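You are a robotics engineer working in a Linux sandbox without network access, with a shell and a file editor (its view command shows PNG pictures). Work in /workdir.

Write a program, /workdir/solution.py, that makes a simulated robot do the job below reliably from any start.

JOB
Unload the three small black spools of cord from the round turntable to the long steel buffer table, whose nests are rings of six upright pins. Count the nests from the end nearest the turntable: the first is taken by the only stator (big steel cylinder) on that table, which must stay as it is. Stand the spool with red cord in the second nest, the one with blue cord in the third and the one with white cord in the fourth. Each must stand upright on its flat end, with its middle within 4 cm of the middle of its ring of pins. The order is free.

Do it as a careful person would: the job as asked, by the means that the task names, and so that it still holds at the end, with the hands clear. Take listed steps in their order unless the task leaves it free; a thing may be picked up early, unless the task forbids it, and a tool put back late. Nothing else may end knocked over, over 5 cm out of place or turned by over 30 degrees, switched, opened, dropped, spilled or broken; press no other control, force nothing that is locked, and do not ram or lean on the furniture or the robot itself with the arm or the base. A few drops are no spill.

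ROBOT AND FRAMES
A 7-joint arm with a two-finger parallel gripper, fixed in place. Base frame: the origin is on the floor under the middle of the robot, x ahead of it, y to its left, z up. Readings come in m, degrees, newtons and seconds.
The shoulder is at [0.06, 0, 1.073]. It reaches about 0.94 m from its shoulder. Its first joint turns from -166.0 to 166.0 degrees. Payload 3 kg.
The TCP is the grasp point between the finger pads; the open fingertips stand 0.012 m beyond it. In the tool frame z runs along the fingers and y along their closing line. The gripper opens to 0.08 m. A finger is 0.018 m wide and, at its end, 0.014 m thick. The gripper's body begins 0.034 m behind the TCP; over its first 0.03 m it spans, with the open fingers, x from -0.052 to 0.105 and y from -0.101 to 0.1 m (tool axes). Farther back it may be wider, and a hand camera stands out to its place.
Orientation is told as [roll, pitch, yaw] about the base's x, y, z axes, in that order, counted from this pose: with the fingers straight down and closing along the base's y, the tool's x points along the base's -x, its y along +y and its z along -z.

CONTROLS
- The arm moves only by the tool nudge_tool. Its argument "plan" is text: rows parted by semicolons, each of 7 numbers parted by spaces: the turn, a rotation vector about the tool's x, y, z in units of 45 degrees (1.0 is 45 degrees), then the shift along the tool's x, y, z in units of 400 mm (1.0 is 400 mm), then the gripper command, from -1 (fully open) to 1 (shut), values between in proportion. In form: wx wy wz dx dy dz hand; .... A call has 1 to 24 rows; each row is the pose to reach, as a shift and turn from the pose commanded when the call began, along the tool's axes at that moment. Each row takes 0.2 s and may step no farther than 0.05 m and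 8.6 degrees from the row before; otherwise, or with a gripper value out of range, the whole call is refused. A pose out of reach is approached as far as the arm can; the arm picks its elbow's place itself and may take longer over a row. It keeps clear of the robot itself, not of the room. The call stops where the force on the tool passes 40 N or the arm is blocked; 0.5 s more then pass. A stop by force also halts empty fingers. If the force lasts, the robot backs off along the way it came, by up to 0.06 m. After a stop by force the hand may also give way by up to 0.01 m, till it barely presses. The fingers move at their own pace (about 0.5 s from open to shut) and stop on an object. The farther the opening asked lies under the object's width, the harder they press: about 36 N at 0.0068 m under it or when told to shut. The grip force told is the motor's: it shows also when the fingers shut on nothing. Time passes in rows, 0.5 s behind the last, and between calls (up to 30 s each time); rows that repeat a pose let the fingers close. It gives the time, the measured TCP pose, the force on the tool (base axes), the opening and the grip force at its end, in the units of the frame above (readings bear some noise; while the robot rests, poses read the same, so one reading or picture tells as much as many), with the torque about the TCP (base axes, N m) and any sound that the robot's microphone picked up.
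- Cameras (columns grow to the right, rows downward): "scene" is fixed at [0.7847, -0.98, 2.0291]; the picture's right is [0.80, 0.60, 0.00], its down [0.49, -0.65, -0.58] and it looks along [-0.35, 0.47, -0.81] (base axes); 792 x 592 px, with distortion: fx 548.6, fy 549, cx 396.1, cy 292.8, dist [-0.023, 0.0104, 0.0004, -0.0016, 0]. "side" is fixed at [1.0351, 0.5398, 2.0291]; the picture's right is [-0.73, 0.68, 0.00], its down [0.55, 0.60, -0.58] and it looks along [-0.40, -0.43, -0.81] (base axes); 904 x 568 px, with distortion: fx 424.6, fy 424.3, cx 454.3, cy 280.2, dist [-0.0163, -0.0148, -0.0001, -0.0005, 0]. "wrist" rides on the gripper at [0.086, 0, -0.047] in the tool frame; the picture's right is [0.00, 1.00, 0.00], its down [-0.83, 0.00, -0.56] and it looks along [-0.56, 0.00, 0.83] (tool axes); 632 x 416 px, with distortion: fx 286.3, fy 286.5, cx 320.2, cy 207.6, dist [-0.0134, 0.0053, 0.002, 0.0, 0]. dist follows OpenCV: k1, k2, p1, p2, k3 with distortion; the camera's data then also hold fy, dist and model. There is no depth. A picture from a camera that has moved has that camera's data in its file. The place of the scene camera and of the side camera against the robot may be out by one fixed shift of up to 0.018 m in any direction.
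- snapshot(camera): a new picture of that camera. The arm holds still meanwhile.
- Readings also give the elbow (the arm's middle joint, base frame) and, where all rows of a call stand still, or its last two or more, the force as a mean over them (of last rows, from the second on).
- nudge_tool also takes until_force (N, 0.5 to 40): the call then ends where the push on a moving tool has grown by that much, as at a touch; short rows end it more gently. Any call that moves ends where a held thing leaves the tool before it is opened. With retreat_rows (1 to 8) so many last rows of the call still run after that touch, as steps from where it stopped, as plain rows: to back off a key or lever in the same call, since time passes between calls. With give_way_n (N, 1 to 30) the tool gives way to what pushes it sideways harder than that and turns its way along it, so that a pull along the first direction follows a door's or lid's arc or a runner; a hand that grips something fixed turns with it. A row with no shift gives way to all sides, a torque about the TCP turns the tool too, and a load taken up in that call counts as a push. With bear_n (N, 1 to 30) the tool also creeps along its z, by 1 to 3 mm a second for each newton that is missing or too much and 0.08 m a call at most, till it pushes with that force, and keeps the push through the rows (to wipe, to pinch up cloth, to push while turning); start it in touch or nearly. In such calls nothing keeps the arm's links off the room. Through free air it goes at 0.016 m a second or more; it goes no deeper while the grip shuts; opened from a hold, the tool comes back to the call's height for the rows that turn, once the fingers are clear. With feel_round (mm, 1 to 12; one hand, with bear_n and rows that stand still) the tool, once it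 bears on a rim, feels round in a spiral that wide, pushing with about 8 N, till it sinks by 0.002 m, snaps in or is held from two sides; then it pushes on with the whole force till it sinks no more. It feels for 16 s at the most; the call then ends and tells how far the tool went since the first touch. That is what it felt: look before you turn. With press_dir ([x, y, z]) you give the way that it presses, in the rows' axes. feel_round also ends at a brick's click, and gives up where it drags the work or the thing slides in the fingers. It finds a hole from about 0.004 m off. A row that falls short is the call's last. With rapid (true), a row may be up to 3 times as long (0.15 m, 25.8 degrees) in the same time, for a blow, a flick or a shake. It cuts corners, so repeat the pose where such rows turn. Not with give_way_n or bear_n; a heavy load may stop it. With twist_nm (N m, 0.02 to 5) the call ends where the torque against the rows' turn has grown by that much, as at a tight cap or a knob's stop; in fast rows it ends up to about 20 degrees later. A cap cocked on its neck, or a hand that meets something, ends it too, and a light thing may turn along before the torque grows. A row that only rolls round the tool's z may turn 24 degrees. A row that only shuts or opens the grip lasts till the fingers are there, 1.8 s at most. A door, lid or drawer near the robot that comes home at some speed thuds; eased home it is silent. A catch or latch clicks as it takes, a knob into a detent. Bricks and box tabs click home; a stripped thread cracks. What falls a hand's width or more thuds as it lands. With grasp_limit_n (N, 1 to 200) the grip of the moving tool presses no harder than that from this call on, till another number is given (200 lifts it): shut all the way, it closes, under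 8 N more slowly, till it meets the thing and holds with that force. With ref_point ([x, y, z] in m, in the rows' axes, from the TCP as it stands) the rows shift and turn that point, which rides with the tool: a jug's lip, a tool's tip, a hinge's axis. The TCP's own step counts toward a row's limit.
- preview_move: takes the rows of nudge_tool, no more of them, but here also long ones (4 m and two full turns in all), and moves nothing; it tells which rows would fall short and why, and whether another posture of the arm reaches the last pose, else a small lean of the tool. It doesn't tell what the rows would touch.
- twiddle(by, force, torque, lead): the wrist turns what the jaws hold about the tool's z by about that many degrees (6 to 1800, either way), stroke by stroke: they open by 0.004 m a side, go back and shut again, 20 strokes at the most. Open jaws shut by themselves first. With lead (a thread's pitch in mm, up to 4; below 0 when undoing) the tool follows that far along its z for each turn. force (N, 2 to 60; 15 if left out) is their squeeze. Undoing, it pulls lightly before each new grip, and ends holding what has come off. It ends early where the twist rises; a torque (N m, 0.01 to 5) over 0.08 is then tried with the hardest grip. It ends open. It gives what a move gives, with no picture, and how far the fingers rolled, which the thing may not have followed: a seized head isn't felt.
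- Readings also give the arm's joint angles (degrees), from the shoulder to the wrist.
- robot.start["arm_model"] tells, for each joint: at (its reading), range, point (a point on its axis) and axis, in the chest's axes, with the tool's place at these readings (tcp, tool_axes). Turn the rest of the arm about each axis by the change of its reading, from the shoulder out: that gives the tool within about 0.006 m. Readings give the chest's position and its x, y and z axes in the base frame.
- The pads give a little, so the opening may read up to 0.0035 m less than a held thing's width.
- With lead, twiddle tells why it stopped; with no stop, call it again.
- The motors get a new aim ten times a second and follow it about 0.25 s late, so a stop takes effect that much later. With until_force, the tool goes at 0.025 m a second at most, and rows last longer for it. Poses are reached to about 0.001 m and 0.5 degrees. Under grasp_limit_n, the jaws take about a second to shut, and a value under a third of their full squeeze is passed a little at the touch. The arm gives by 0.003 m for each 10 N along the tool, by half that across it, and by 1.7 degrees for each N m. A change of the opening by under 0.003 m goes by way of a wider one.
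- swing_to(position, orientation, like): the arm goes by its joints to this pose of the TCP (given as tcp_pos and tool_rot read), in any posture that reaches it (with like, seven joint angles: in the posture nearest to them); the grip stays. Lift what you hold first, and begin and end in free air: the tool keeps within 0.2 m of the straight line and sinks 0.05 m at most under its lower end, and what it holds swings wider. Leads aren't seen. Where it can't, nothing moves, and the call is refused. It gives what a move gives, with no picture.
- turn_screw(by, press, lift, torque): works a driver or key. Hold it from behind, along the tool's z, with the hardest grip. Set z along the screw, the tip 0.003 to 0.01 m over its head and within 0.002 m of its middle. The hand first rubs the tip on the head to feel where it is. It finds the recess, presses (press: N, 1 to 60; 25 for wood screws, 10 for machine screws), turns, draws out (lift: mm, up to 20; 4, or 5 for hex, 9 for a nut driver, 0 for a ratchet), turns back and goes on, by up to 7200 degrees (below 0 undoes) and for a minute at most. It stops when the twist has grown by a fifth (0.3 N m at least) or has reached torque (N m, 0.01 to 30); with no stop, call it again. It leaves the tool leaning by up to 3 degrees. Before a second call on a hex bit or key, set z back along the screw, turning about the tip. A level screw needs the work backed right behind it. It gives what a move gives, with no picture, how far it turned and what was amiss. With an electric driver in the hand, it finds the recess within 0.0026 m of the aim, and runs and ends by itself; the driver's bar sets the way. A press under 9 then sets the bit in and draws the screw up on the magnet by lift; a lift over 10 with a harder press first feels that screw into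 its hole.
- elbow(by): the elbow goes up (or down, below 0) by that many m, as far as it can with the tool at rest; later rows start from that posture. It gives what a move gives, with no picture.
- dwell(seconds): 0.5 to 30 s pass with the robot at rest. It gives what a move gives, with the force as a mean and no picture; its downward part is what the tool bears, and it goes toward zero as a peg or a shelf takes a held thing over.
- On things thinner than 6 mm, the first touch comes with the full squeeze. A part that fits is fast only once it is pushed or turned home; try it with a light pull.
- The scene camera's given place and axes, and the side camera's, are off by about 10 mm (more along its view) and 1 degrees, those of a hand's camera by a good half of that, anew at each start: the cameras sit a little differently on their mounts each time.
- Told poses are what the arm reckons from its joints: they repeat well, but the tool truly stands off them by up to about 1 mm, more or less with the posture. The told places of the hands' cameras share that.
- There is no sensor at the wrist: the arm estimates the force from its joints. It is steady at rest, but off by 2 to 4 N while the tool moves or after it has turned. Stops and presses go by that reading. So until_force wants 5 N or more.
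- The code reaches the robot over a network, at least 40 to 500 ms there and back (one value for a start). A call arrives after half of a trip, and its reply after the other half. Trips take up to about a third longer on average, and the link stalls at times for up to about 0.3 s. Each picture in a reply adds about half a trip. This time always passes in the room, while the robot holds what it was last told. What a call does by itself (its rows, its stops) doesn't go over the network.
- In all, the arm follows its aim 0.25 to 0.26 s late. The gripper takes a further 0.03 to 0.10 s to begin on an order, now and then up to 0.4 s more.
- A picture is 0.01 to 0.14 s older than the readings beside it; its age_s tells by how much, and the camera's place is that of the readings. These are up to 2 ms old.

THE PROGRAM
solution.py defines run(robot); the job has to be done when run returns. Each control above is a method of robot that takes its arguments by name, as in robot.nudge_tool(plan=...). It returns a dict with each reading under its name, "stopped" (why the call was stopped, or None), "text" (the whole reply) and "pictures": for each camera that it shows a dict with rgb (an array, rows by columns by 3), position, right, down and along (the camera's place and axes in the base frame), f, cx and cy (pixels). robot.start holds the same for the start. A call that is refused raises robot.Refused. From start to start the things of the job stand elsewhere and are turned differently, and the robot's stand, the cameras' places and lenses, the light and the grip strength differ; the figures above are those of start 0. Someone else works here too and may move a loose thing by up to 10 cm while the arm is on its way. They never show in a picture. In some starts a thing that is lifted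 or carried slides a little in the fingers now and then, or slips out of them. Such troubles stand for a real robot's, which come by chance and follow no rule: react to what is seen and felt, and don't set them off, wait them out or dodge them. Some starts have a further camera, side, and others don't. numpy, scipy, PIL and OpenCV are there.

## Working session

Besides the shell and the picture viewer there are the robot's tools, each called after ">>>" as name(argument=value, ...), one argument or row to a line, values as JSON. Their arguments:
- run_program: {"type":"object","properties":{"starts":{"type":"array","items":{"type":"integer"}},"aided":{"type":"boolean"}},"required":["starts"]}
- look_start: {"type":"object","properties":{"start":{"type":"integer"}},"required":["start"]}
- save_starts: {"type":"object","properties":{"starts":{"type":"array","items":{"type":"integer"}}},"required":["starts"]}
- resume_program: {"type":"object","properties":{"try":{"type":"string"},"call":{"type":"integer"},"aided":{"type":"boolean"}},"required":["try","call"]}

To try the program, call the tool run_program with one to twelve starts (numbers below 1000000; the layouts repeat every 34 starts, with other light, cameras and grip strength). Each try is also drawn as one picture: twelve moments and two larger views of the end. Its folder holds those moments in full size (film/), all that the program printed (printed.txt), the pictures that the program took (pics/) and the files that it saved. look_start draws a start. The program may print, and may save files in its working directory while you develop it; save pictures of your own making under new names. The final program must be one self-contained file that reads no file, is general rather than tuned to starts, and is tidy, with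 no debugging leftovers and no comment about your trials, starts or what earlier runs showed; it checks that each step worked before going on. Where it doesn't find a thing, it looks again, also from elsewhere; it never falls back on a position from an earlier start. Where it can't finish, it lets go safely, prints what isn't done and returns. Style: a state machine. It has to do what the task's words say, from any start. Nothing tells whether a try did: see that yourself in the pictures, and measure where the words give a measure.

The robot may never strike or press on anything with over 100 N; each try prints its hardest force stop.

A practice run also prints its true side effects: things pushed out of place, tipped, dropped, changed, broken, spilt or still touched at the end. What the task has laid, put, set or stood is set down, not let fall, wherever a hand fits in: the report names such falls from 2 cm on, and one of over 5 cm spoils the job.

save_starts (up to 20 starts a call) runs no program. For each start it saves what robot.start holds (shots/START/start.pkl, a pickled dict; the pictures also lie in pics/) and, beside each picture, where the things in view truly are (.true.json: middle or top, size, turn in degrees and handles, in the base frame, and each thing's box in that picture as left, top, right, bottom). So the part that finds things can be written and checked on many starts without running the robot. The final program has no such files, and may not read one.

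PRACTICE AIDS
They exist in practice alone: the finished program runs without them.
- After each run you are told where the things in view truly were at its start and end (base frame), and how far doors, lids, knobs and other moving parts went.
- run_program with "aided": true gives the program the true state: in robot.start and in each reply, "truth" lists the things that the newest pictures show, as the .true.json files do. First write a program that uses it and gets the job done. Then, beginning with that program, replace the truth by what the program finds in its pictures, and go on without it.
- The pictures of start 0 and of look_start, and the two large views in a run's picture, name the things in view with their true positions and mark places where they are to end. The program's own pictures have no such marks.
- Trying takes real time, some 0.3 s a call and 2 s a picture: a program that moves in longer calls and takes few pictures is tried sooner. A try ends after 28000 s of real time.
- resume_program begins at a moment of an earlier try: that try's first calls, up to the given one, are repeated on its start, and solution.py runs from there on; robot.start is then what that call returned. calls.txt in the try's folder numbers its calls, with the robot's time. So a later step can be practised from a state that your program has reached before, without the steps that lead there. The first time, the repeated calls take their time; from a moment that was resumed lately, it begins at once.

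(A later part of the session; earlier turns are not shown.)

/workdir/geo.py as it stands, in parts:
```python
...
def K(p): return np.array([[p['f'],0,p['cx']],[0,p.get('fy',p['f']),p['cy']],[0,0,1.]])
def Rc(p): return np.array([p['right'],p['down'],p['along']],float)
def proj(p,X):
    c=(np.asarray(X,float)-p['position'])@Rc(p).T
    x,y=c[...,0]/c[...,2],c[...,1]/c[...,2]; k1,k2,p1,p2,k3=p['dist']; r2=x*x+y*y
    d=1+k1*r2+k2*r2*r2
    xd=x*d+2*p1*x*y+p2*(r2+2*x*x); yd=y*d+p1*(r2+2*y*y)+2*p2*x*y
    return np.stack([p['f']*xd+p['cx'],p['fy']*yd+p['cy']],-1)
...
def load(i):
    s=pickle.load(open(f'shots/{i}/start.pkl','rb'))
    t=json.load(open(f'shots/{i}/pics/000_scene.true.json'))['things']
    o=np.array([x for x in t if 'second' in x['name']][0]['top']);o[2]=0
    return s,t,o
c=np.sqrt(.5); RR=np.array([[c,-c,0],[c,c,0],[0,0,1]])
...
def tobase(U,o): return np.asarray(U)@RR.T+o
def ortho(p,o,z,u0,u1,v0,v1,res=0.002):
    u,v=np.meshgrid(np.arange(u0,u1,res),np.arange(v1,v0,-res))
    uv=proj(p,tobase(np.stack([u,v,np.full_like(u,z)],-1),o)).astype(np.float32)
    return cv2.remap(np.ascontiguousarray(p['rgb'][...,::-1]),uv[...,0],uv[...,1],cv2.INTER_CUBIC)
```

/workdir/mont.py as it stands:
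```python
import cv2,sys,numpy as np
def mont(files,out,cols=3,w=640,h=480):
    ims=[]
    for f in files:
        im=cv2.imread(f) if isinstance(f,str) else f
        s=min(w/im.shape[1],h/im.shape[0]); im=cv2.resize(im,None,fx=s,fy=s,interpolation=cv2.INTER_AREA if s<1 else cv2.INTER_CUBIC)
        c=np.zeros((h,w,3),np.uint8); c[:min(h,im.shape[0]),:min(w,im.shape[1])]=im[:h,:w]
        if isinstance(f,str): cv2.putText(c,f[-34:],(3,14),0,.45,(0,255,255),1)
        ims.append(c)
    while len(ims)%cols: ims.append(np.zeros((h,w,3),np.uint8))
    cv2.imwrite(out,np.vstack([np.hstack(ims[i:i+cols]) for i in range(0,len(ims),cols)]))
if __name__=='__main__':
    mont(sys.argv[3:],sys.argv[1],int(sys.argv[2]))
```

```bash
cd /workdir; ls runs/003_start1 runs/003_start1/pics | head -30; cut -c1-330 runs/003_start1/printed.txt | sed 's/| chest.*//' | head -48; python3 mont.py v/a.png 3 $(ls runs/003_start1/pics/*wrist.png | sed -n 2,13p);  python3 mont.py v/b.png 3 $(ls runs/003_start1/pics/*wrist.png | sed -n 14,25p)
```

```text
runs/003_start1:
calls.txt
film
film.png
log.pkl
pics
printed.txt
solution.py

runs/003_start1/pics:
000_scene.json
000_scene.png
000_side.json
000_side.png
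000_wrist.json
000_wrist.png
003_wrist.json
003_wrist.png
006_wrist.json
006_wrist.png
008_wrist.json
008_wrist.png
011_wrist.json
011_wrist.png
013_wrist.json
013_wrist.png
016_wrist.json
016_wrist.png
018_wrist.json
018_wrist.png
[ 0.3282 -0.1913  1.4   ] time_s: 1.8 | tcp_pos: [0.3288, -0.1911, 1.3993] | tool_rot: [-0.1, -0.2, 0.0] | ft_force: [0.0, 0.0, 0.1] | torque: [0.0, -0.03, -0.01] | finger_gap: 0.08 | grasp_force: 0.1 | joint angles: [-18.0, -30.6, -10.0, 98.2, -5.5, 111.8, -28.7] | elbow: [-0.0309, 0.0152, 1.3861] | joints allow a turn about th
dict_keys(['stopped', 'text', 'time_s', 'tcp_pos', 'tool_rot', 'ft_force', 'torque', 'finger_gap', 'grasp_force', 'joint angles', 'elbow', "joints allow a turn about the tool's z of", 'chest position', 'chest axes', 'truth', 'pictures'])
[ 0.2631 -0.1781  1.4   ] time_s: 3.9 | tcp_pos: [0.2622, -0.1791, 1.4008] | tool_rot: [0.1, -0.1, -45.0] | ft_force: [2.4, -1.2, 1.0] | torque: [0.45, 0.37, -0.29] | finger_gap: 0.08 | grasp_force: 0.0 | joint angles: [-31.2, -38.8, -4.9, 103.6, -3.3, 114.9, 8.6] | elbow: [-0.0581, 0.063, 1.3708] | joints allow a turn about the
[ 0.0509 -0.3902  1.4   ] time_s: 6.9 | tcp_pos: [0.0509, -0.3894, 1.4003] | tool_rot: [-0.1, 0.5, -45.1] | ft_force: [1.8, -0.4, 0.1] | torque: [0.36, 0.32, -0.21] | finger_gap: 0.08 | grasp_force: 0.0 | joint angles: [-30.6, -29.0, -37.3, 88.7, -19.1, 114.2, -27.1] | elbow: [-0.048, 0.0059, 1.381] | joints allow a turn about t
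[-0.1117 -0.5811  1.35  ] time_s: 9.7 | tcp_pos: [-0.1119, -0.5819, 1.3509] | tool_rot: [-0.1, 0.0, -44.9] | ft_force: [0.3, -0.9, -2.3] | torque: [0.35, 0.03, -0.19] | finger_gap: 0.08 | grasp_force: 0.0 | joint angles: [-74.5, 31.4, -62.9, 44.2, 31.2, 116.4, -73.6] | elbow: [0.0419, -0.2092, 1.3232] | joints allow a turn about
[-0.041  -0.6518  1.2   ] time_s: 12.1 | tcp_pos: [-0.0404, -0.6516, 1.2013] | tool_rot: [0.0, -0.2, -44.8] | ft_force: [-0.2, -0.6, -0.1] | torque: [0.26, -0.15, -0.17] | finger_gap: 0.08 | grasp_force: 0.1 | joint angles: [-55.0, 32.6, -64.4, 71.9, 29.3, 92.3, -69.2] | elbow: [0.1139, -0.2071, 1.32] | joints allow a turn about
[ 0.1358 -0.4751  1.2   ] time_s: 15.1 | tcp_pos: [0.1368, -0.4761, 1.1995] | tool_rot: [-0.2, -0.2, -45.1] | ft_force: [-0.5, -1.1, 1.0] | torque: [0.28, -0.1, -0.04] | finger_gap: 0.08 | grasp_force: 0.2 | joint angles: [-18.8, -25.7, -51.2, 114.9, -20.0, 82.1, -19.1] | elbow: [-0.0461, -0.032, 1.38] | joints allow a turn abou
[ 0.3126 -0.2983  1.2   ] time_s: 17.9 | tcp_pos: [0.3137, -0.2984, 1.2006] | tool_rot: [0.1, -0.2, -45.0] | ft_force: [-1.1, -0.3, 1.7] | torque: [0.19, -0.01, -0.06] | finger_gap: 0.08 | grasp_force: 0.1 | joint angles: [-15.9, -34.7, -25.8, 129.2, -14.4, 82.8, 9.3] | elbow: [-0.0641, -0.002, 1.3751] | joints allow a turn abou
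[ 0.3126 -0.4397  1.2   ] time_s: 20.6 | tcp_pos: [0.3122, -0.4405, 1.2] | tool_rot: [0.4, -0.2, 10.3] | ft_force: [0.3, 0.9, 1.2] | torque: [-0.21, 0.15, 0.17] | finger_gap: 0.08 | grasp_force: 0.1 | joint angles: [-1.7, -16.8, -51.4, 110.2, -12.9, 80.9, -60.1] | elbow: [0.016, -0.0629, 1.3899] | joints allow a turn about the t
[ 0.2772 -0.4751  1.2   ] time_s: 24.7 | tcp_pos: [0.2769, -0.4744, 1.1997] | tool_rot: [0.0, -0.1, -90.4] | ft_force: [2.8, -0.6, -0.6] | torque: [0.47, 0.17, -0.35] | finger_gap: 0.08 | grasp_force: 0.0 | joint angles: [-17.9, -10.6, -43.5, 108.1, -7.5, 79.7, 30.8] | elbow: [0.0428, -0.0538, 1.395] | joints allow a turn about 
[ 0.1712 -0.5104  1.3   ] time_s: 27.5 | tcp_pos: [0.1717, -0.5099, 1.3006] | tool_rot: [0.0, 25.1, -44.9] | ft_force: [1.0, 0.7, 1.4] | torque: [0.18, -0.01, -0.08] | finger_gap: 0.08 | grasp_force: 0.1 | joint angles: [-34.0, 19.8, -51.8, 64.1, -1.1, 122.6, -42.2] | elbow: [0.152, -0.1411, 1.3531] | joints allow a turn about t
[ 0.3126 -0.2276  1.42  ] time_s: 31.3 | tcp_pos: [0.3131, -0.2292, 1.419] | tool_rot: [-0.1, 0.4, -0.3] | ft_force: [-0.1, -0.4, 1.8] | torque: [0.06, 0.05, 0.12] | finger_gap: 0.08 | grasp_force: 0.1 | joint angles: [-3.8, -29.0, -21.9, 90.9, -11.9, 116.1, -28.2] | elbow: [-0.0279, -0.025, 1.3859] | joints allow a turn about t
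[ 0.4186 -0.0508  1.45  ] time_s: 33.9 | tcp_pos: [0.4173, -0.0503, 1.4503] | tool_rot: [-0.1, -0.5, -45.0] | ft_force: [-0.5, -1.9, 0.8] | torque: [0.43, -0.13, -0.31] | finger_gap: 0.08 | grasp_force: 0.1 | joint angles: [-9.2, -18.9, 0.9, 79.9, -0.1, 118.6, 36.7] | elbow: [0.0362, 0.0049, 1.3988] | joints allow a turn about t
[0.2772 0.232  1.4   ] time_s: 37.9 | tcp_pos: [0.2769, 0.2323, 1.4017] | tool_rot: [0.1, -0.2, 45.1] | ft_force: [1.0, -1.0, 1.6] | torque: [-0.16, 0.08, 0.41] | finger_gap: 0.08 | grasp_force: 0.0 | joint angles: [19.2, -33.4, 15.0, 98.7, 9.1, 113.3, -9.6] | elbow: [-0.048, -0.015, 1.3809] | joints allow a turn about the tool'
[0.2419 0.4088 1.3   ] time_s: 40.3 | tcp_pos: [0.2407, 0.4087, 1.301] | tool_rot: [0.2, 0.0, 55.0] | ft_force: [0.5, -0.3, 2.0] | torque: [-0.3, 0.25, 0.48] | finger_gap: 0.08 | grasp_force: 0.1 | joint angles: [23.3, -22.4, 32.7, 103.6, 12.1, 95.4, 0.2] | elbow: [-0.0091, 0.0188, 1.3921] | joints allow a turn about the tool's 
[0.2419 0.4088 1.15  ] time_s: 43.3 | tcp_pos: [0.2424, 0.4102, 1.1502] | tool_rot: [0.2, -0.1, 55.3] | ft_force: [0.9, -0.6, 1.3] | torque: [-0.32, 0.17, 0.59] | finger_gap: 0.08 | grasp_force: 0.1 | joint angles: [25.4, -24.9, 34.9, 127.7, 14.8, 73.5, -1.8] | elbow: [-0.025, 0.012, 1.388] | joints allow a turn about the tool's
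[0.4186 0.3735 1.2   ] time_s: 45.8 | tcp_pos: [0.4189, 0.373, 1.2] | tool_rot: [0.1, 0.0, 65.0] | ft_force: [0.5, 0.1, 1.5] | torque: [-0.29, 0.16, 0.53] | finger_gap: 0.08 | grasp_force: 0.1 | joint angles: [18.4, -9.1, 25.6, 108.8, 4.1, 79.4, -22.1] | elbow: [0.071, 0.0409, 1.3971] | joints allow a turn about the tool's z of:
[0.1358 0.5856 1.2   ] time_s: 49.1 | tcp_pos: [0.1359, 0.5867, 1.1984] | tool_rot: [-0.3, -0.1, 34.6] | ft_force: [0.1, 0.0, -2.0] | torque: [-0.16, 0.0, 0.27] | finger_gap: 0.08 | grasp_force: 0.1 | joint angles: [36.1, 8.2, 50.4, 92.8, -6.6, 82.2, 52.5] | elbow: [0.101, 0.1091, 1.378] | joints allow a turn about the tool's z 
[0.1712 0.3381 1.    ] time_s: 52.4 | tcp_pos: [0.1725, 0.3373, 1.0004] | tool_rot: [0.2, -25.1, 55.1] | ft_force: [0.8, 1.7, -0.4] | torque: [-0.38, 0.26, 0.38] | finger_gap: 0.08 | grasp_force: 0.1 | joint angles: [53.0, -42.4, 29.8, 174.0, 25.2, 22.5, 3.4] | elbow: [-0.069, -0.103, 1.3549] | joints allow a turn about the tool
[0.1712 0.3381 1.2   ] time_s: 54.9 | tcp_pos: [0.1707, 0.3391, 1.2001] | tool_rot: [-0.4, -34.8, 55.4] | ft_force: [1.8, -0.7, -0.4] | torque: [-0.32, 0.22, 0.42] | finger_gap: 0.08 | grasp_force: 0.1 | joint angles: [48.4, -62.2, 22.4, 157.4, 18.2, 48.5, 2.3] | elbow: [-0.1249, -0.161, 1.2882] | joints allow a turn about the t
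[0.1004 0.4088 1.2   ] time_s: 58.0 | tcp_pos: [0.1001, 0.4096, 1.2002] | tool_rot: [0.0, -20.2, 109.9] | ft_force: [-0.1, -0.4, 2.1] | torque: [-0.6, -0.06, 0.74] | finger_gap: 0.08 | grasp_force: 0.1 | joint angles: [69.0, -38.2, 9.2, 140.0, 18.7, 61.7, -39.3] | elbow: [0.001, -0.1179, 1.3721] | joints allow a turn about the t
[0.2228 0.4986 0.93  ] time_s: 60.8 | tcp_pos: [0.2229, 0.4981, 0.9298] | tool_rot: [0.0, -0.1, 65.8] | ft_force: [0.2, 0.8, 2.0] | torque: [-0.48, 0.05, 0.51] | finger_gap: 0.08 | grasp_force: 0.0 | joint angles: [52.4, 8.1, 19.4, 131.8, -4.1, 40.5, 9.0] | elbow: [0.112, 0.113, 1.3751] | joints allow a turn about the tool's z o
[0.2228 0.4986 0.93  ] time_s: 63.9 | tcp_pos: [0.2231, 0.4987, 0.9296] | tool_rot: [0.0, 0.0, 126.2] | ft_force: [-1.2, 0.8, 1.7] | torque: [-0.4, 0.01, 0.73] | finger_gap: 0.08 | grasp_force: 0.0 | joint angles: [46.8, 8.6, 25.0, 131.6, -5.5, 40.7, -50.4] | elbow: [0.1172, 0.112, 1.3739] | joints allow a turn about the tool's 
[0.2228 0.4986 0.93  ] time_s: 68.5 | tcp_pos: [0.2228, 0.4986, 0.9304] | tool_rot: [0.1, 0.2, 5.7] | ft_force: [0.8, 0.5, 0.4] | torque: [-0.05, 0.04, 0.1] | finger_gap: 0.08 | grasp_force: 0.0 | joint angles: [55.2, 8.0, 16.6, 131.7, -3.1, 40.7, 68.4] | elbow: [0.11, 0.114, 1.3749] | joints allow a turn about the tool's z of: 
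taken
{'stopped': None, 'text': 'would fall short: row 2 (row 2: the arm is stretched; short by 0.367 m and 0.0 degrees; no clear posture reaches the last pose from here)', 'would fall short': 'row 2 (row 2: the arm is stretched; short by 0.367 m and 0.0 degrees; no clear posture reaches the last pose from here)', 'truth': [{'name': '
{'stopped': None, 'text': 'every row is in reach', 'every row is in reach': '', 'truth': [{'name': 'lacing cord spool', 'centre': [0.379, 0.484, 0.839], 'size': [0.07, 0.07, 0.078], 'yaw': 161.0, 'tilt': 0, 'foot_top_z': [0.8, 0.878]}, {'name': 'buffer table second nest', 'top': [0.454, -0.369, 1.0], 'size': [0.224, 0.224], 'yaw
[0.2228 0.4986 1.1   ] time_s: 72.5 | tcp_pos: [0.2223, 0.4985, 1.1003] | tool_rot: [0.0, 0.0, 60.3] | ft_force: [-1.4, -0.6, -0.6] | torque: [-0.36, -0.17, 0.44] | finger_gap: 0.08 | grasp_force: 0.0 | joint angles: [53.3, -5.5, 18.1, 120.2, 1.9, 65.0, 10.2] | elbow: [0.0681, 0.0539, 1.3949] | joints allow a turn about the tool
[0.1521 0.4279 1.1   ] time_s: 74.0 | tcp_pos: [0.1514, 0.4284, 1.0996] | tool_rot: [0.0, -0.2, 60.2] | ft_force: [0.8, 0.7, 0.9] | torque: [-0.25, 0.16, 0.61] | finger_gap: 0.06 | grasp_force: 0.0 | joint angles: [60.8, -21.2, 15.7, 135.9, 6.2, 64.6, 12.6] | elbow: [0.0211, -0.024, 1.3959] | joints allow a turn about the tool's
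[0.1521 0.4279 1.1   ] time_s: 75.1 | tcp_pos: [0.1524, 0.4282, 1.1003] | tool_rot: [0.0, -0.1, 59.8] | ft_force: [0.3, 0.7, 0.8] | torque: [-0.42, 0.11, 0.43] | finger_gap: 0.06 | grasp_force: 0.1 | joint angles: [60.7, -21.1, 15.7, 135.7, 6.2, 64.8, 13.0] | elbow: [0.0211, -0.024, 1.3959] | joints allow a turn about the tool's
[0.1521 0.4279 1.1   ] time_s: 76.7 | tcp_pos: [0.1525, 0.4283, 1.1003] | tool_rot: [0.0, 0.4, 59.8] | ft_force: [0.5, 0.1, -0.1] | torque: [-0.36, 0.19, 0.56] | finger_gap: 0.04 | grasp_force: 0.1 | joint angles: [60.7, -20.8, 15.6, 135.3, 6.2, 65.3, 12.9] | elbow: [0.0221, -0.022, 1.3969] | joints allow a turn about the tool's
[0.1521 0.4279 1.1   ] time_s: 77.8 | tcp_pos: [0.1518, 0.4274, 1.099] | tool_rot: [0.0, -0.1, 60.3] | ft_force: [0.3, 0.5, 0.9] | torque: [-0.39, 0.17, 0.56] | finger_gap: 0.04 | grasp_force: 0.2 | joint angles: [60.8, -21.2, 15.6, 136.0, 6.2, 64.6, 12.5] | elbow: [0.0209, -0.024, 1.396] | joints allow a turn about the tool's z
[0.1521 0.4279 1.1   ] time_s: 79.5 | tcp_pos: [0.1523, 0.4279, 1.1006] | tool_rot: [0.0, -0.1, 59.7] | ft_force: [0.5, 0.4, 0.9] | torque: [-0.5, 0.11, 0.55] | finger_gap: 0.0199 | grasp_force: 0.2 | joint angles: [60.7, -21.2, 15.7, 135.7, 6.2, 64.8, 13.0] | elbow: [0.0209, -0.024, 1.396] | joints allow a turn about the tool's
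[0.1521 0.4279 1.1   ] time_s: 80.6 | tcp_pos: [0.152, 0.428, 1.0994] | tool_rot: [0.0, -0.1, 60.3] | ft_force: [0.8, 0.5, 1.0] | torque: [-0.5, 0.16, 0.48] | finger_gap: 0.0199 | grasp_force: 0.0 | joint angles: [60.7, -21.1, 15.7, 135.9, 6.2, 64.7, 12.4] | elbow: [0.0209, -0.024, 1.396] | joints allow a turn about the tool's z
[0.1521 0.4279 1.1   ] time_s: 82.7 | tcp_pos: [0.1523, 0.4281, 1.1007] | tool_rot: [0.0, 0.4, 59.8] | ft_force: [1.2, 0.3, 0.8] | torque: [-0.41, 0.42, 0.47] | finger_gap: 0.0 | grasp_force: 19.3 | joint angles: [60.6, -20.9, 15.7, 135.4, 6.3, 65.4, 12.9] | elbow: [0.0219, -0.023, 1.3969] | joints allow a turn about the tool's 
[0.1521 0.4279 1.1   ] time_s: 83.8 | tcp_pos: [0.1521, 0.4278, 1.0998] | tool_rot: [0.0, -0.1, 59.8] | ft_force: [1.9, 0.5, 1.4] | torque: [-0.37, 0.32, 0.41] | finger_gap: 0.0 | grasp_force: 19.4 | joint angles: [60.6, -21.2, 15.8, 135.8, 6.2, 64.7, 12.9] | elbow: [0.021, -0.024, 1.396] | joints allow a turn about the tool's z
[0.1521 0.4279 1.1   ] time_s: 85.8 | tcp_pos: [0.1521, 0.4278, 1.1001] | tool_rot: [0.0, -0.1, 60.2] | ft_force: [1.4, 0.1, 1.7] | torque: [-0.39, 0.28, 0.49] | finger_gap: 0.08 | grasp_force: 0.2 | joint angles: [60.7, -21.2, 15.7, 135.8, 6.2, 64.7, 12.5] | elbow: [0.021, -0.024, 1.396] | joints allow a turn about the tool's z
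[0.1521 0.4279 1.1   ] time_s: 87.0 | tcp_pos: [0.1521, 0.4278, 1.1001] | tool_rot: [0.0, -0.1, 60.2] | ft_force: [1.5, 0.3, 1.6] | torque: [-0.38, 0.29, 0.51] | finger_gap: 0.08 | grasp_force: 0.1 | joint angles: [60.7, -21.2, 15.7, 135.8, 6.2, 64.7, 12.5] | elbow: [0.021, -0.024, 1.396] | joints allow a turn about the tool's z
```

View /workdir/v/a.png

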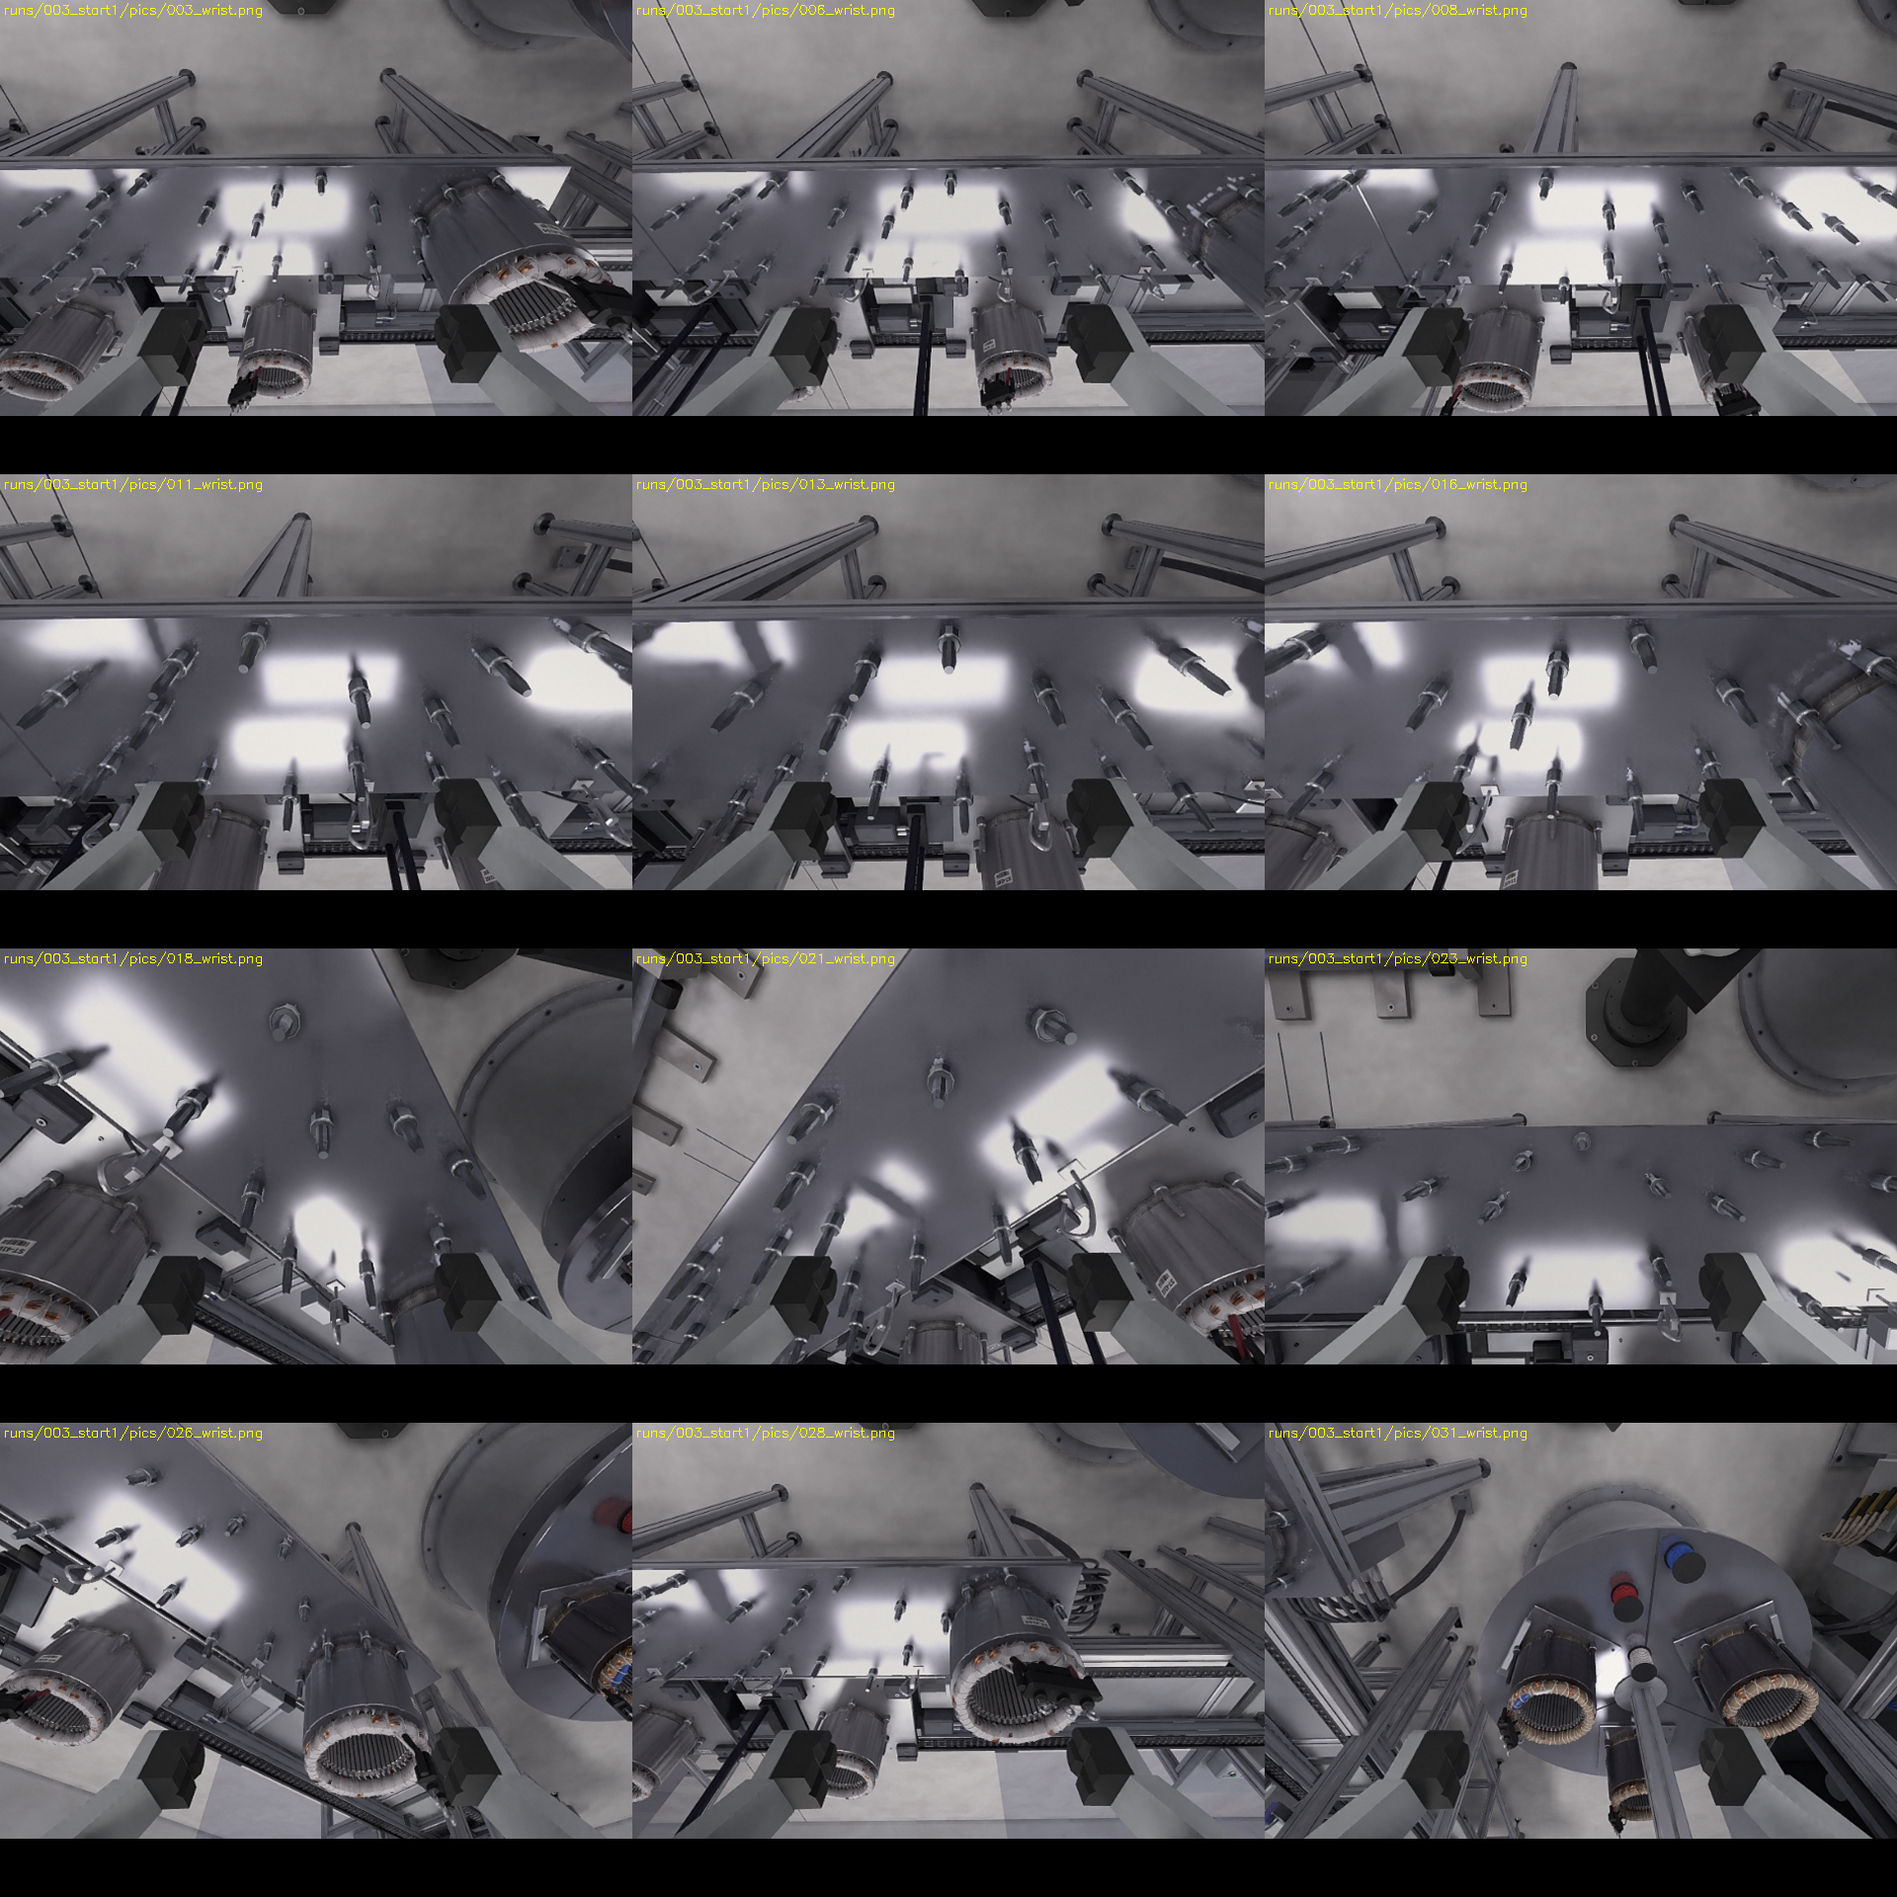

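View /workdir/v/b.png

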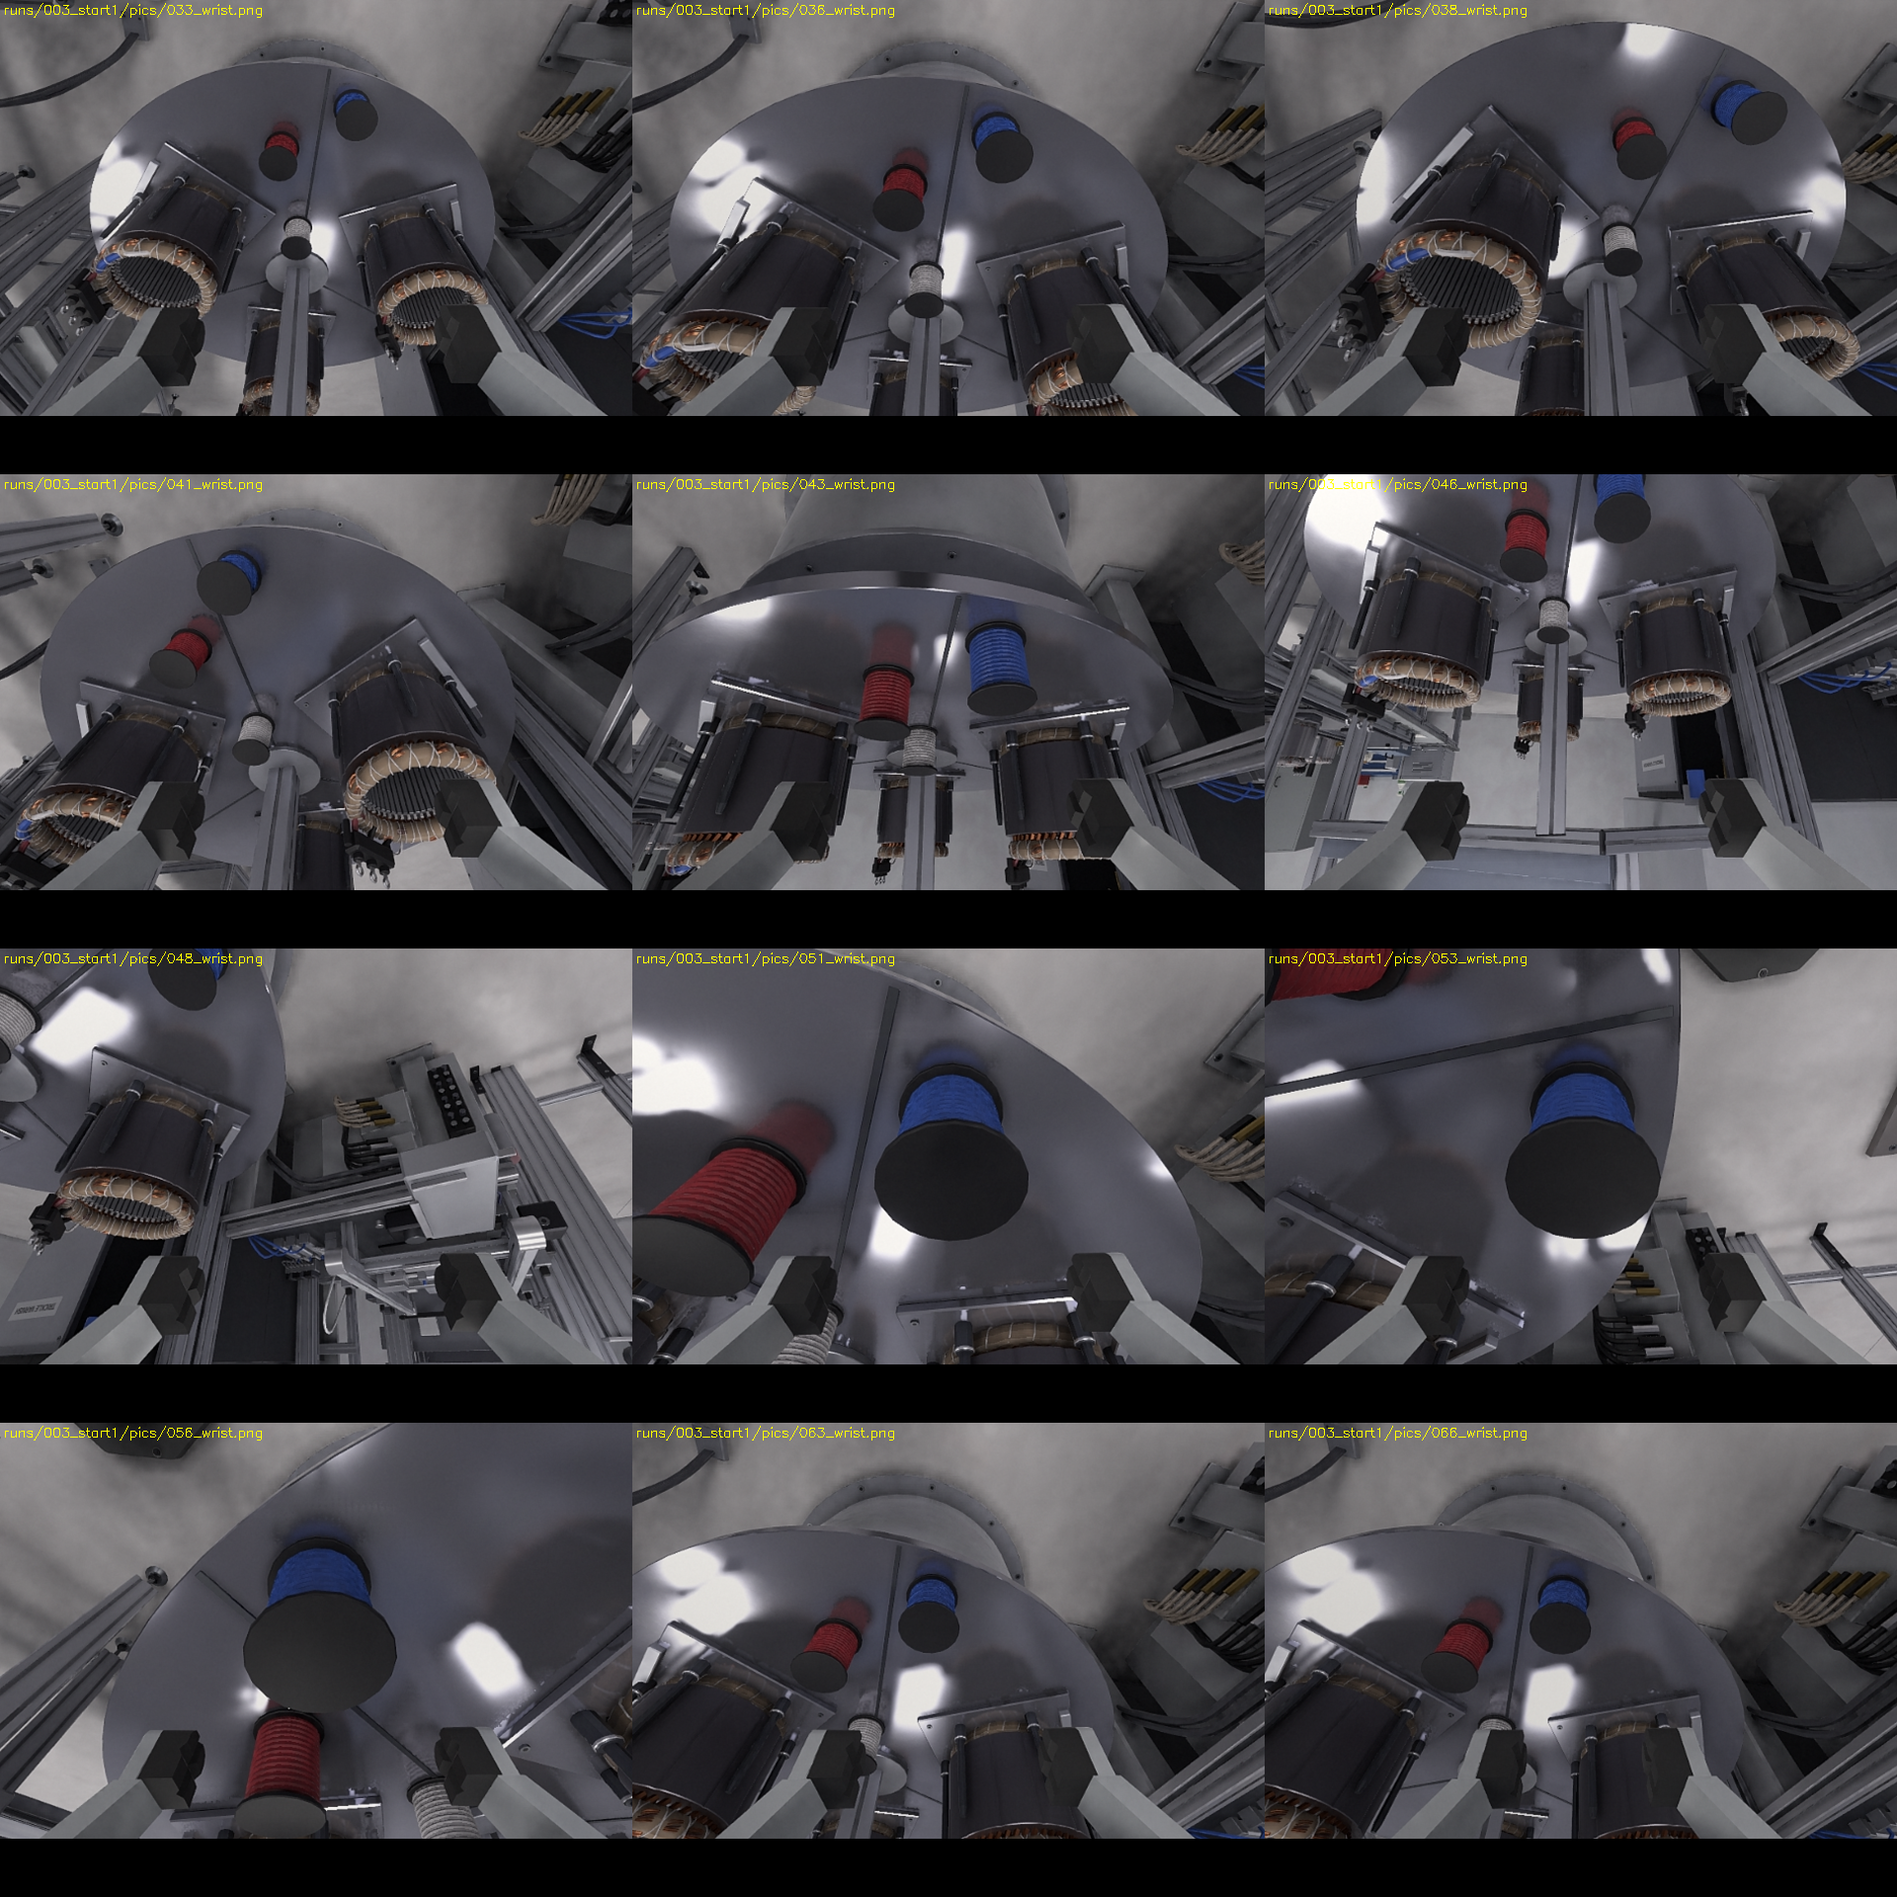

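```bash
cd /workdir; cat >> geo.py <<'E'
from scipy.spatial.transform import Rotation as Rot
R0=np.diag([-1.,1,-1])
def pose(r): return np.array(r['tcp_pos']),Rot.from_euler('xyz',r['tool_rot'],degrees=True).as_matrix()@R0
def corr(p,m):
    q=dict(p); R=Rc(p); q['position']=p['position']+m[:3]@R; R=Rot.from_rotvec(m[3:]).as_matrix().T@R
    q['right'],q['down'],q['along']=R; return q
E
cat > cal.py <<'E'
from geo import *
from scipy.optimize import least_squares
import time
def feats(p):
    g=cv2.cvtColor(p['rgb'],cv2.COLOR_RGB2GRAY); m=np.full(g.shape,255,np.uint8); m[280:,:240]=0; m[280:,400:]=0
    k,d=cv2.SIFT_create(1200,contrastThreshold=0.015).detectAndCompute(g,m)
    n=cv2.undistortPoints(np.array([x.pt for x in k]).reshape(-1,1,2),K(p),np.array(p['dist'],float)).reshape(-1,2)
    n=np.c_[n,np.ones(len(n))]; return n/np.linalg.norm(n,axis=1,keepdims=True),d
def calib(P,verbose=True):
    F=[feats(p) for p in P]; I=[];J=[];A=[];B=[]
    for i in range(len(P)):
        for j in range(i):
            for a,b in cv2.BFMatcher().knnMatch(F[i][1],F[j][1],k=2):
                if a.distance<.7*b.distance: I.append(i);J.append(j);A.append(F[i][0][a.queryIdx]);B.append(F[j][0][a.trainIdx])
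    I,J,A,B=map(np.array,(I,J,A,B)); R=np.array([Rc(p).T for p in P]); C=np.array([p['position'] for p in P])
    def res(m):
        Rm=R@Rot.from_rotvec(m[3:]).as_matrix(); c=C+R@m[:3]
        a=np.einsum('nij,nj->ni',Rm[I],A); b=np.einsum('nij,nj->ni',Rm[J],B); t=c[J]-c[I]
        na=np.cross(t,a); nb=np.cross(t,b)
        return 286*(na*b).sum(1)/np.sqrt((na**2).sum(1)+(nb**2).sum(1))
    k=(abs(res(np.zeros(6)))<8)&(np.linalg.norm(C[I]-C[J],axis=1)>.03); I,J,A,B=I[k],J[k],A[k],B[k]
    m=np.zeros(6)
    for fs in (2,.5): r=least_squares(res,m,loss='cauchy',f_scale=fs,x_scale=[.005]*3+[.01]*3); m=r.x
    if verbose: print(len(I),np.median(abs(r.fun)),m[:3]*1000,np.degrees(m[3:]),'sd',.5*np.sqrt(np.diag(np.linalg.inv(r.jac.T@r.jac)))[:3]*1000)
    return m
if __name__=='__main__':
    L=pickle.load(open('runs/003_start1/log.pkl','rb')); print(L[1].keys())
    P=[r['pictures']['wrist'] for r in L][:23]
    t=time.time();m=calib(P);print(time.time()-t); calib(P[:12]); calib(P[12:]); calib(P[12:17])
    pickle.dump([corr(p,m) for p in P],open('cal1.pkl','wb'))
    ims=[]
    for i in range(40):
        s,t,o=load(i); p,R=pose(s); w=s['pictures']['wrist']
        if i<6: print((w['position']-p)@R,w['along']@R,w['right']@R,w['f'],w['cx'],w['cy'])
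        if i<16: ims.append(w['rgb'][270:,80:560,::-1])
    from mont import mont
    mont(ims,'v/a.png',3,480,146)
E
python3 cal.py
```

```text
dict_keys(['stopped', 'text', 'taken', 'truth', 'pictures'])
1018 0.5227707855651517 [-1.0367 -0.3095  0.8983] [-0.0495  0.232   0.6379] sd [0.291  0.826  0.7747]
6.74216628074646
530 0.4753861219498142 [-1.2337  1.6477 -3.3152] [-0.0668  0.2125  0.7066] sd [0.5318 1.0612 1.6022]
410 0.4099070047944645 [0.0183 0.4127 1.6161] [0.06   0.2312 0.5991] sd [0.3486 1.0316 0.931 ]
183 0.394041553448358 [  -5.1395 -109.2022  180.3798] [0.3697 0.2821 0.6569] sd [  2.3945 116.9118 173.2328]
[ 0.0844 -0.0005 -0.0474] [-0.5625 -0.0007  0.8268] [0.0008 1.     0.0015] 286.3 320.2 207.6
[ 0.0864  0.0006 -0.0472] [-0.563   0.0001  0.8264] [0.0005 1.     0.0002] 286.3 320.2 207.6
[ 0.085  -0.0006 -0.0471] [-0.5617  0.0001  0.8273] [-0.0006  1.     -0.0005] 286.3 320.2 207.6
[ 0.0865 -0.0009 -0.0472] [-0.5624 -0.0006  0.8269] [-0.0017  1.     -0.0004] 286.3 320.2 207.6
[ 0.0847 -0.0007 -0.0473] [-0.5613 -0.002   0.8277] [-0.0012  1.      0.0016] 286.3 320.2 207.6
[ 0.0867 -0.0006 -0.0472] [-0.5621  0.0012  0.8271] [-0.0002  1.     -0.0017] 286.3 320.2 207.6
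```

View /workdir/v/a.png

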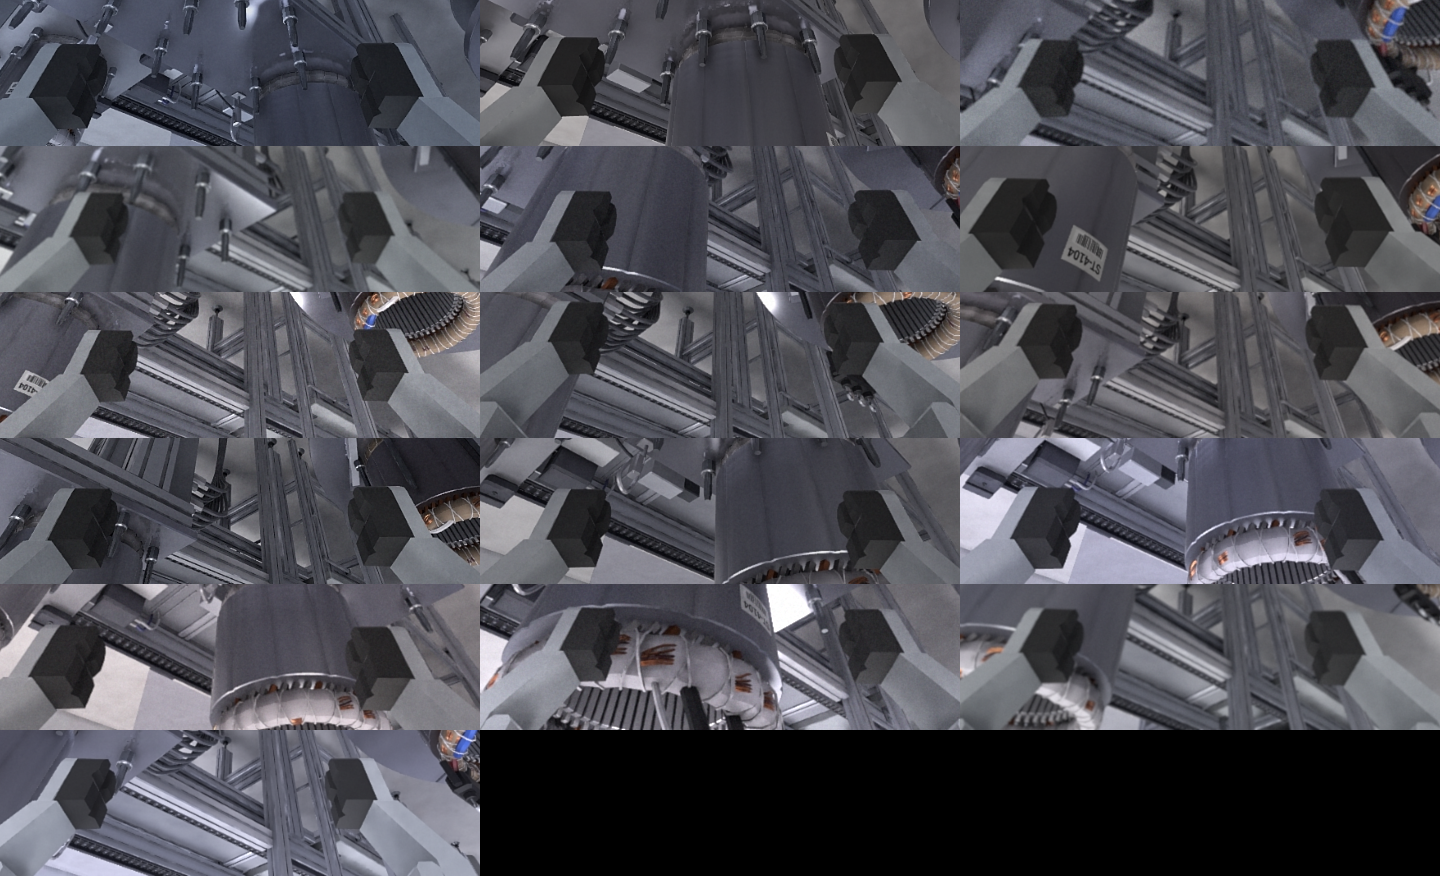

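```bash
cd /workdir; python3 - <<'E'
from geo import *
from scipy import ndimage as ni
P=pickle.load(open('cal1.pkl','rb')); s,t,o=load(1)
# bright small blobs voted in 3D
u,v,z=np.meshgrid(np.arange(-.76,.2,.002),np.arange(-.17,.17,.002),np.arange(1.04,1.11,.002),indexing='ij')
X=tobase(np.stack([u,v,z],-1),o); S=np.zeros(u.shape);N=np.zeros(u.shape)
for p in P[:12]:
    g=np.log(cv2.cvtColor(p['rgb'],cv2.COLOR_RGB2GRAY).astype(np.float32)+10); d=np.clip(cv2.GaussianBlur(g,(0,0),1.3)-cv2.GaussianBlur(g,(0,0),3),-.1,.12)
    uv=proj(p,X); ok=(uv[...,0]>0)&(uv[...,0]<631)&(uv[...,1]>0)&(uv[...,1]<415)&((X-p['position'])@p['along']>.1)
    S+=ok*ni.map_coordinates(d,[uv[...,1],uv[...,0]],order=1);N+=ok
S/=np.sqrt(N+2); pk=np.argwhere((S==ni.maximum_filter(S,(21,21,71)))); pk=sorted(pk,key=lambda k:-S[tuple(k)])[:22]
for k in sorted(map(tuple,pk)):
    du=(u[k]+.1525)%.305-.1525
    print('%.3f %.3f %.3f s=%.2f r=%.3f a=%.0f'%(u[k],v[k],z[k],S[k],np.hypot(du,v[k]),np.degrees(np.arctan2(v[k],du))))
def grid(im,u0,v1,res):
    for a in np.arange(-1,2,.1):
        x=int(round((a-u0)/res)); y=int(round((v1-a)/res))
        cv2.putText(im,'%.1f'%a,(x+2,12),0,.4,(0,255,255),1); cv2.putText(im,'%.1f'%a,(2,y-2),0,.4,(0,255,255),1)
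        for b in np.arange(-1,2,.1): cv2.drawMarker(im,(x,int(round((v1-b)/res))),(0,255,0),0,5)
    return im
ims=[]
for zz in (.8,1.03):
    st=np.array([ortho(p,o,zz,.25,1.3,.1,1.45,.0016) for p in P[12:17]]).astype(float); st[st.sum(-1)==0]=np.nan
    ims.append(grid(np.nan_to_num(np.nanmean(st,0)*1.4).clip(0,255).astype(np.uint8),.25,1.45,.0016))
cv2.imwrite('v/a.png',np.hstack(ims))
E
```

```text
-0.558 -0.078 1.040 s=0.24 r=0.094 a=-56
-0.510 0.062 1.062 s=0.23 r=0.118 a=32
-0.482 -0.090 1.094 s=0.25 r=0.156 a=-35
-0.396 -0.078 1.062 s=0.27 r=0.120 a=-139
-0.396 -0.046 1.066 s=0.23 r=0.102 a=-153
-0.364 -0.028 1.086 s=0.25 r=0.065 a=-155
-0.300 -0.122 1.050 s=0.23 r=0.122 a=-88
-0.296 0.116 1.050 s=0.23 r=0.116 a=86
-0.290 -0.066 1.104 s=0.24 r=0.068 a=-77
-0.268 -0.096 1.080 s=0.27 r=0.103 a=-69
-0.268 -0.068 1.066 s=0.25 r=0.077 a=-61
-0.238 -0.108 1.046 s=0.23 r=0.127 a=-58
-0.216 -0.170 1.054 s=0.23 r=0.192 a=-62
-0.204 0.060 1.062 s=0.24 r=0.117 a=31
-0.200 -0.048 1.062 s=0.26 r=0.115 a=-25
-0.192 -0.108 1.056 s=0.37 r=0.156 a=-44
-0.118 0.032 1.062 s=0.31 r=0.122 a=165
-0.092 -0.082 1.060 s=0.26 r=0.123 a=-138
-0.076 0.094 1.060 s=0.28 r=0.121 a=129
-0.008 -0.078 1.050 s=0.24 r=0.078 a=-96
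0.018 -0.118 1.062 s=0.30 r=0.119 a=-81
0.034 -0.068 1.106 s=0.22 r=0.076 a=-63<stdin>:24: RuntimeWarning: Mean of empty slice
```

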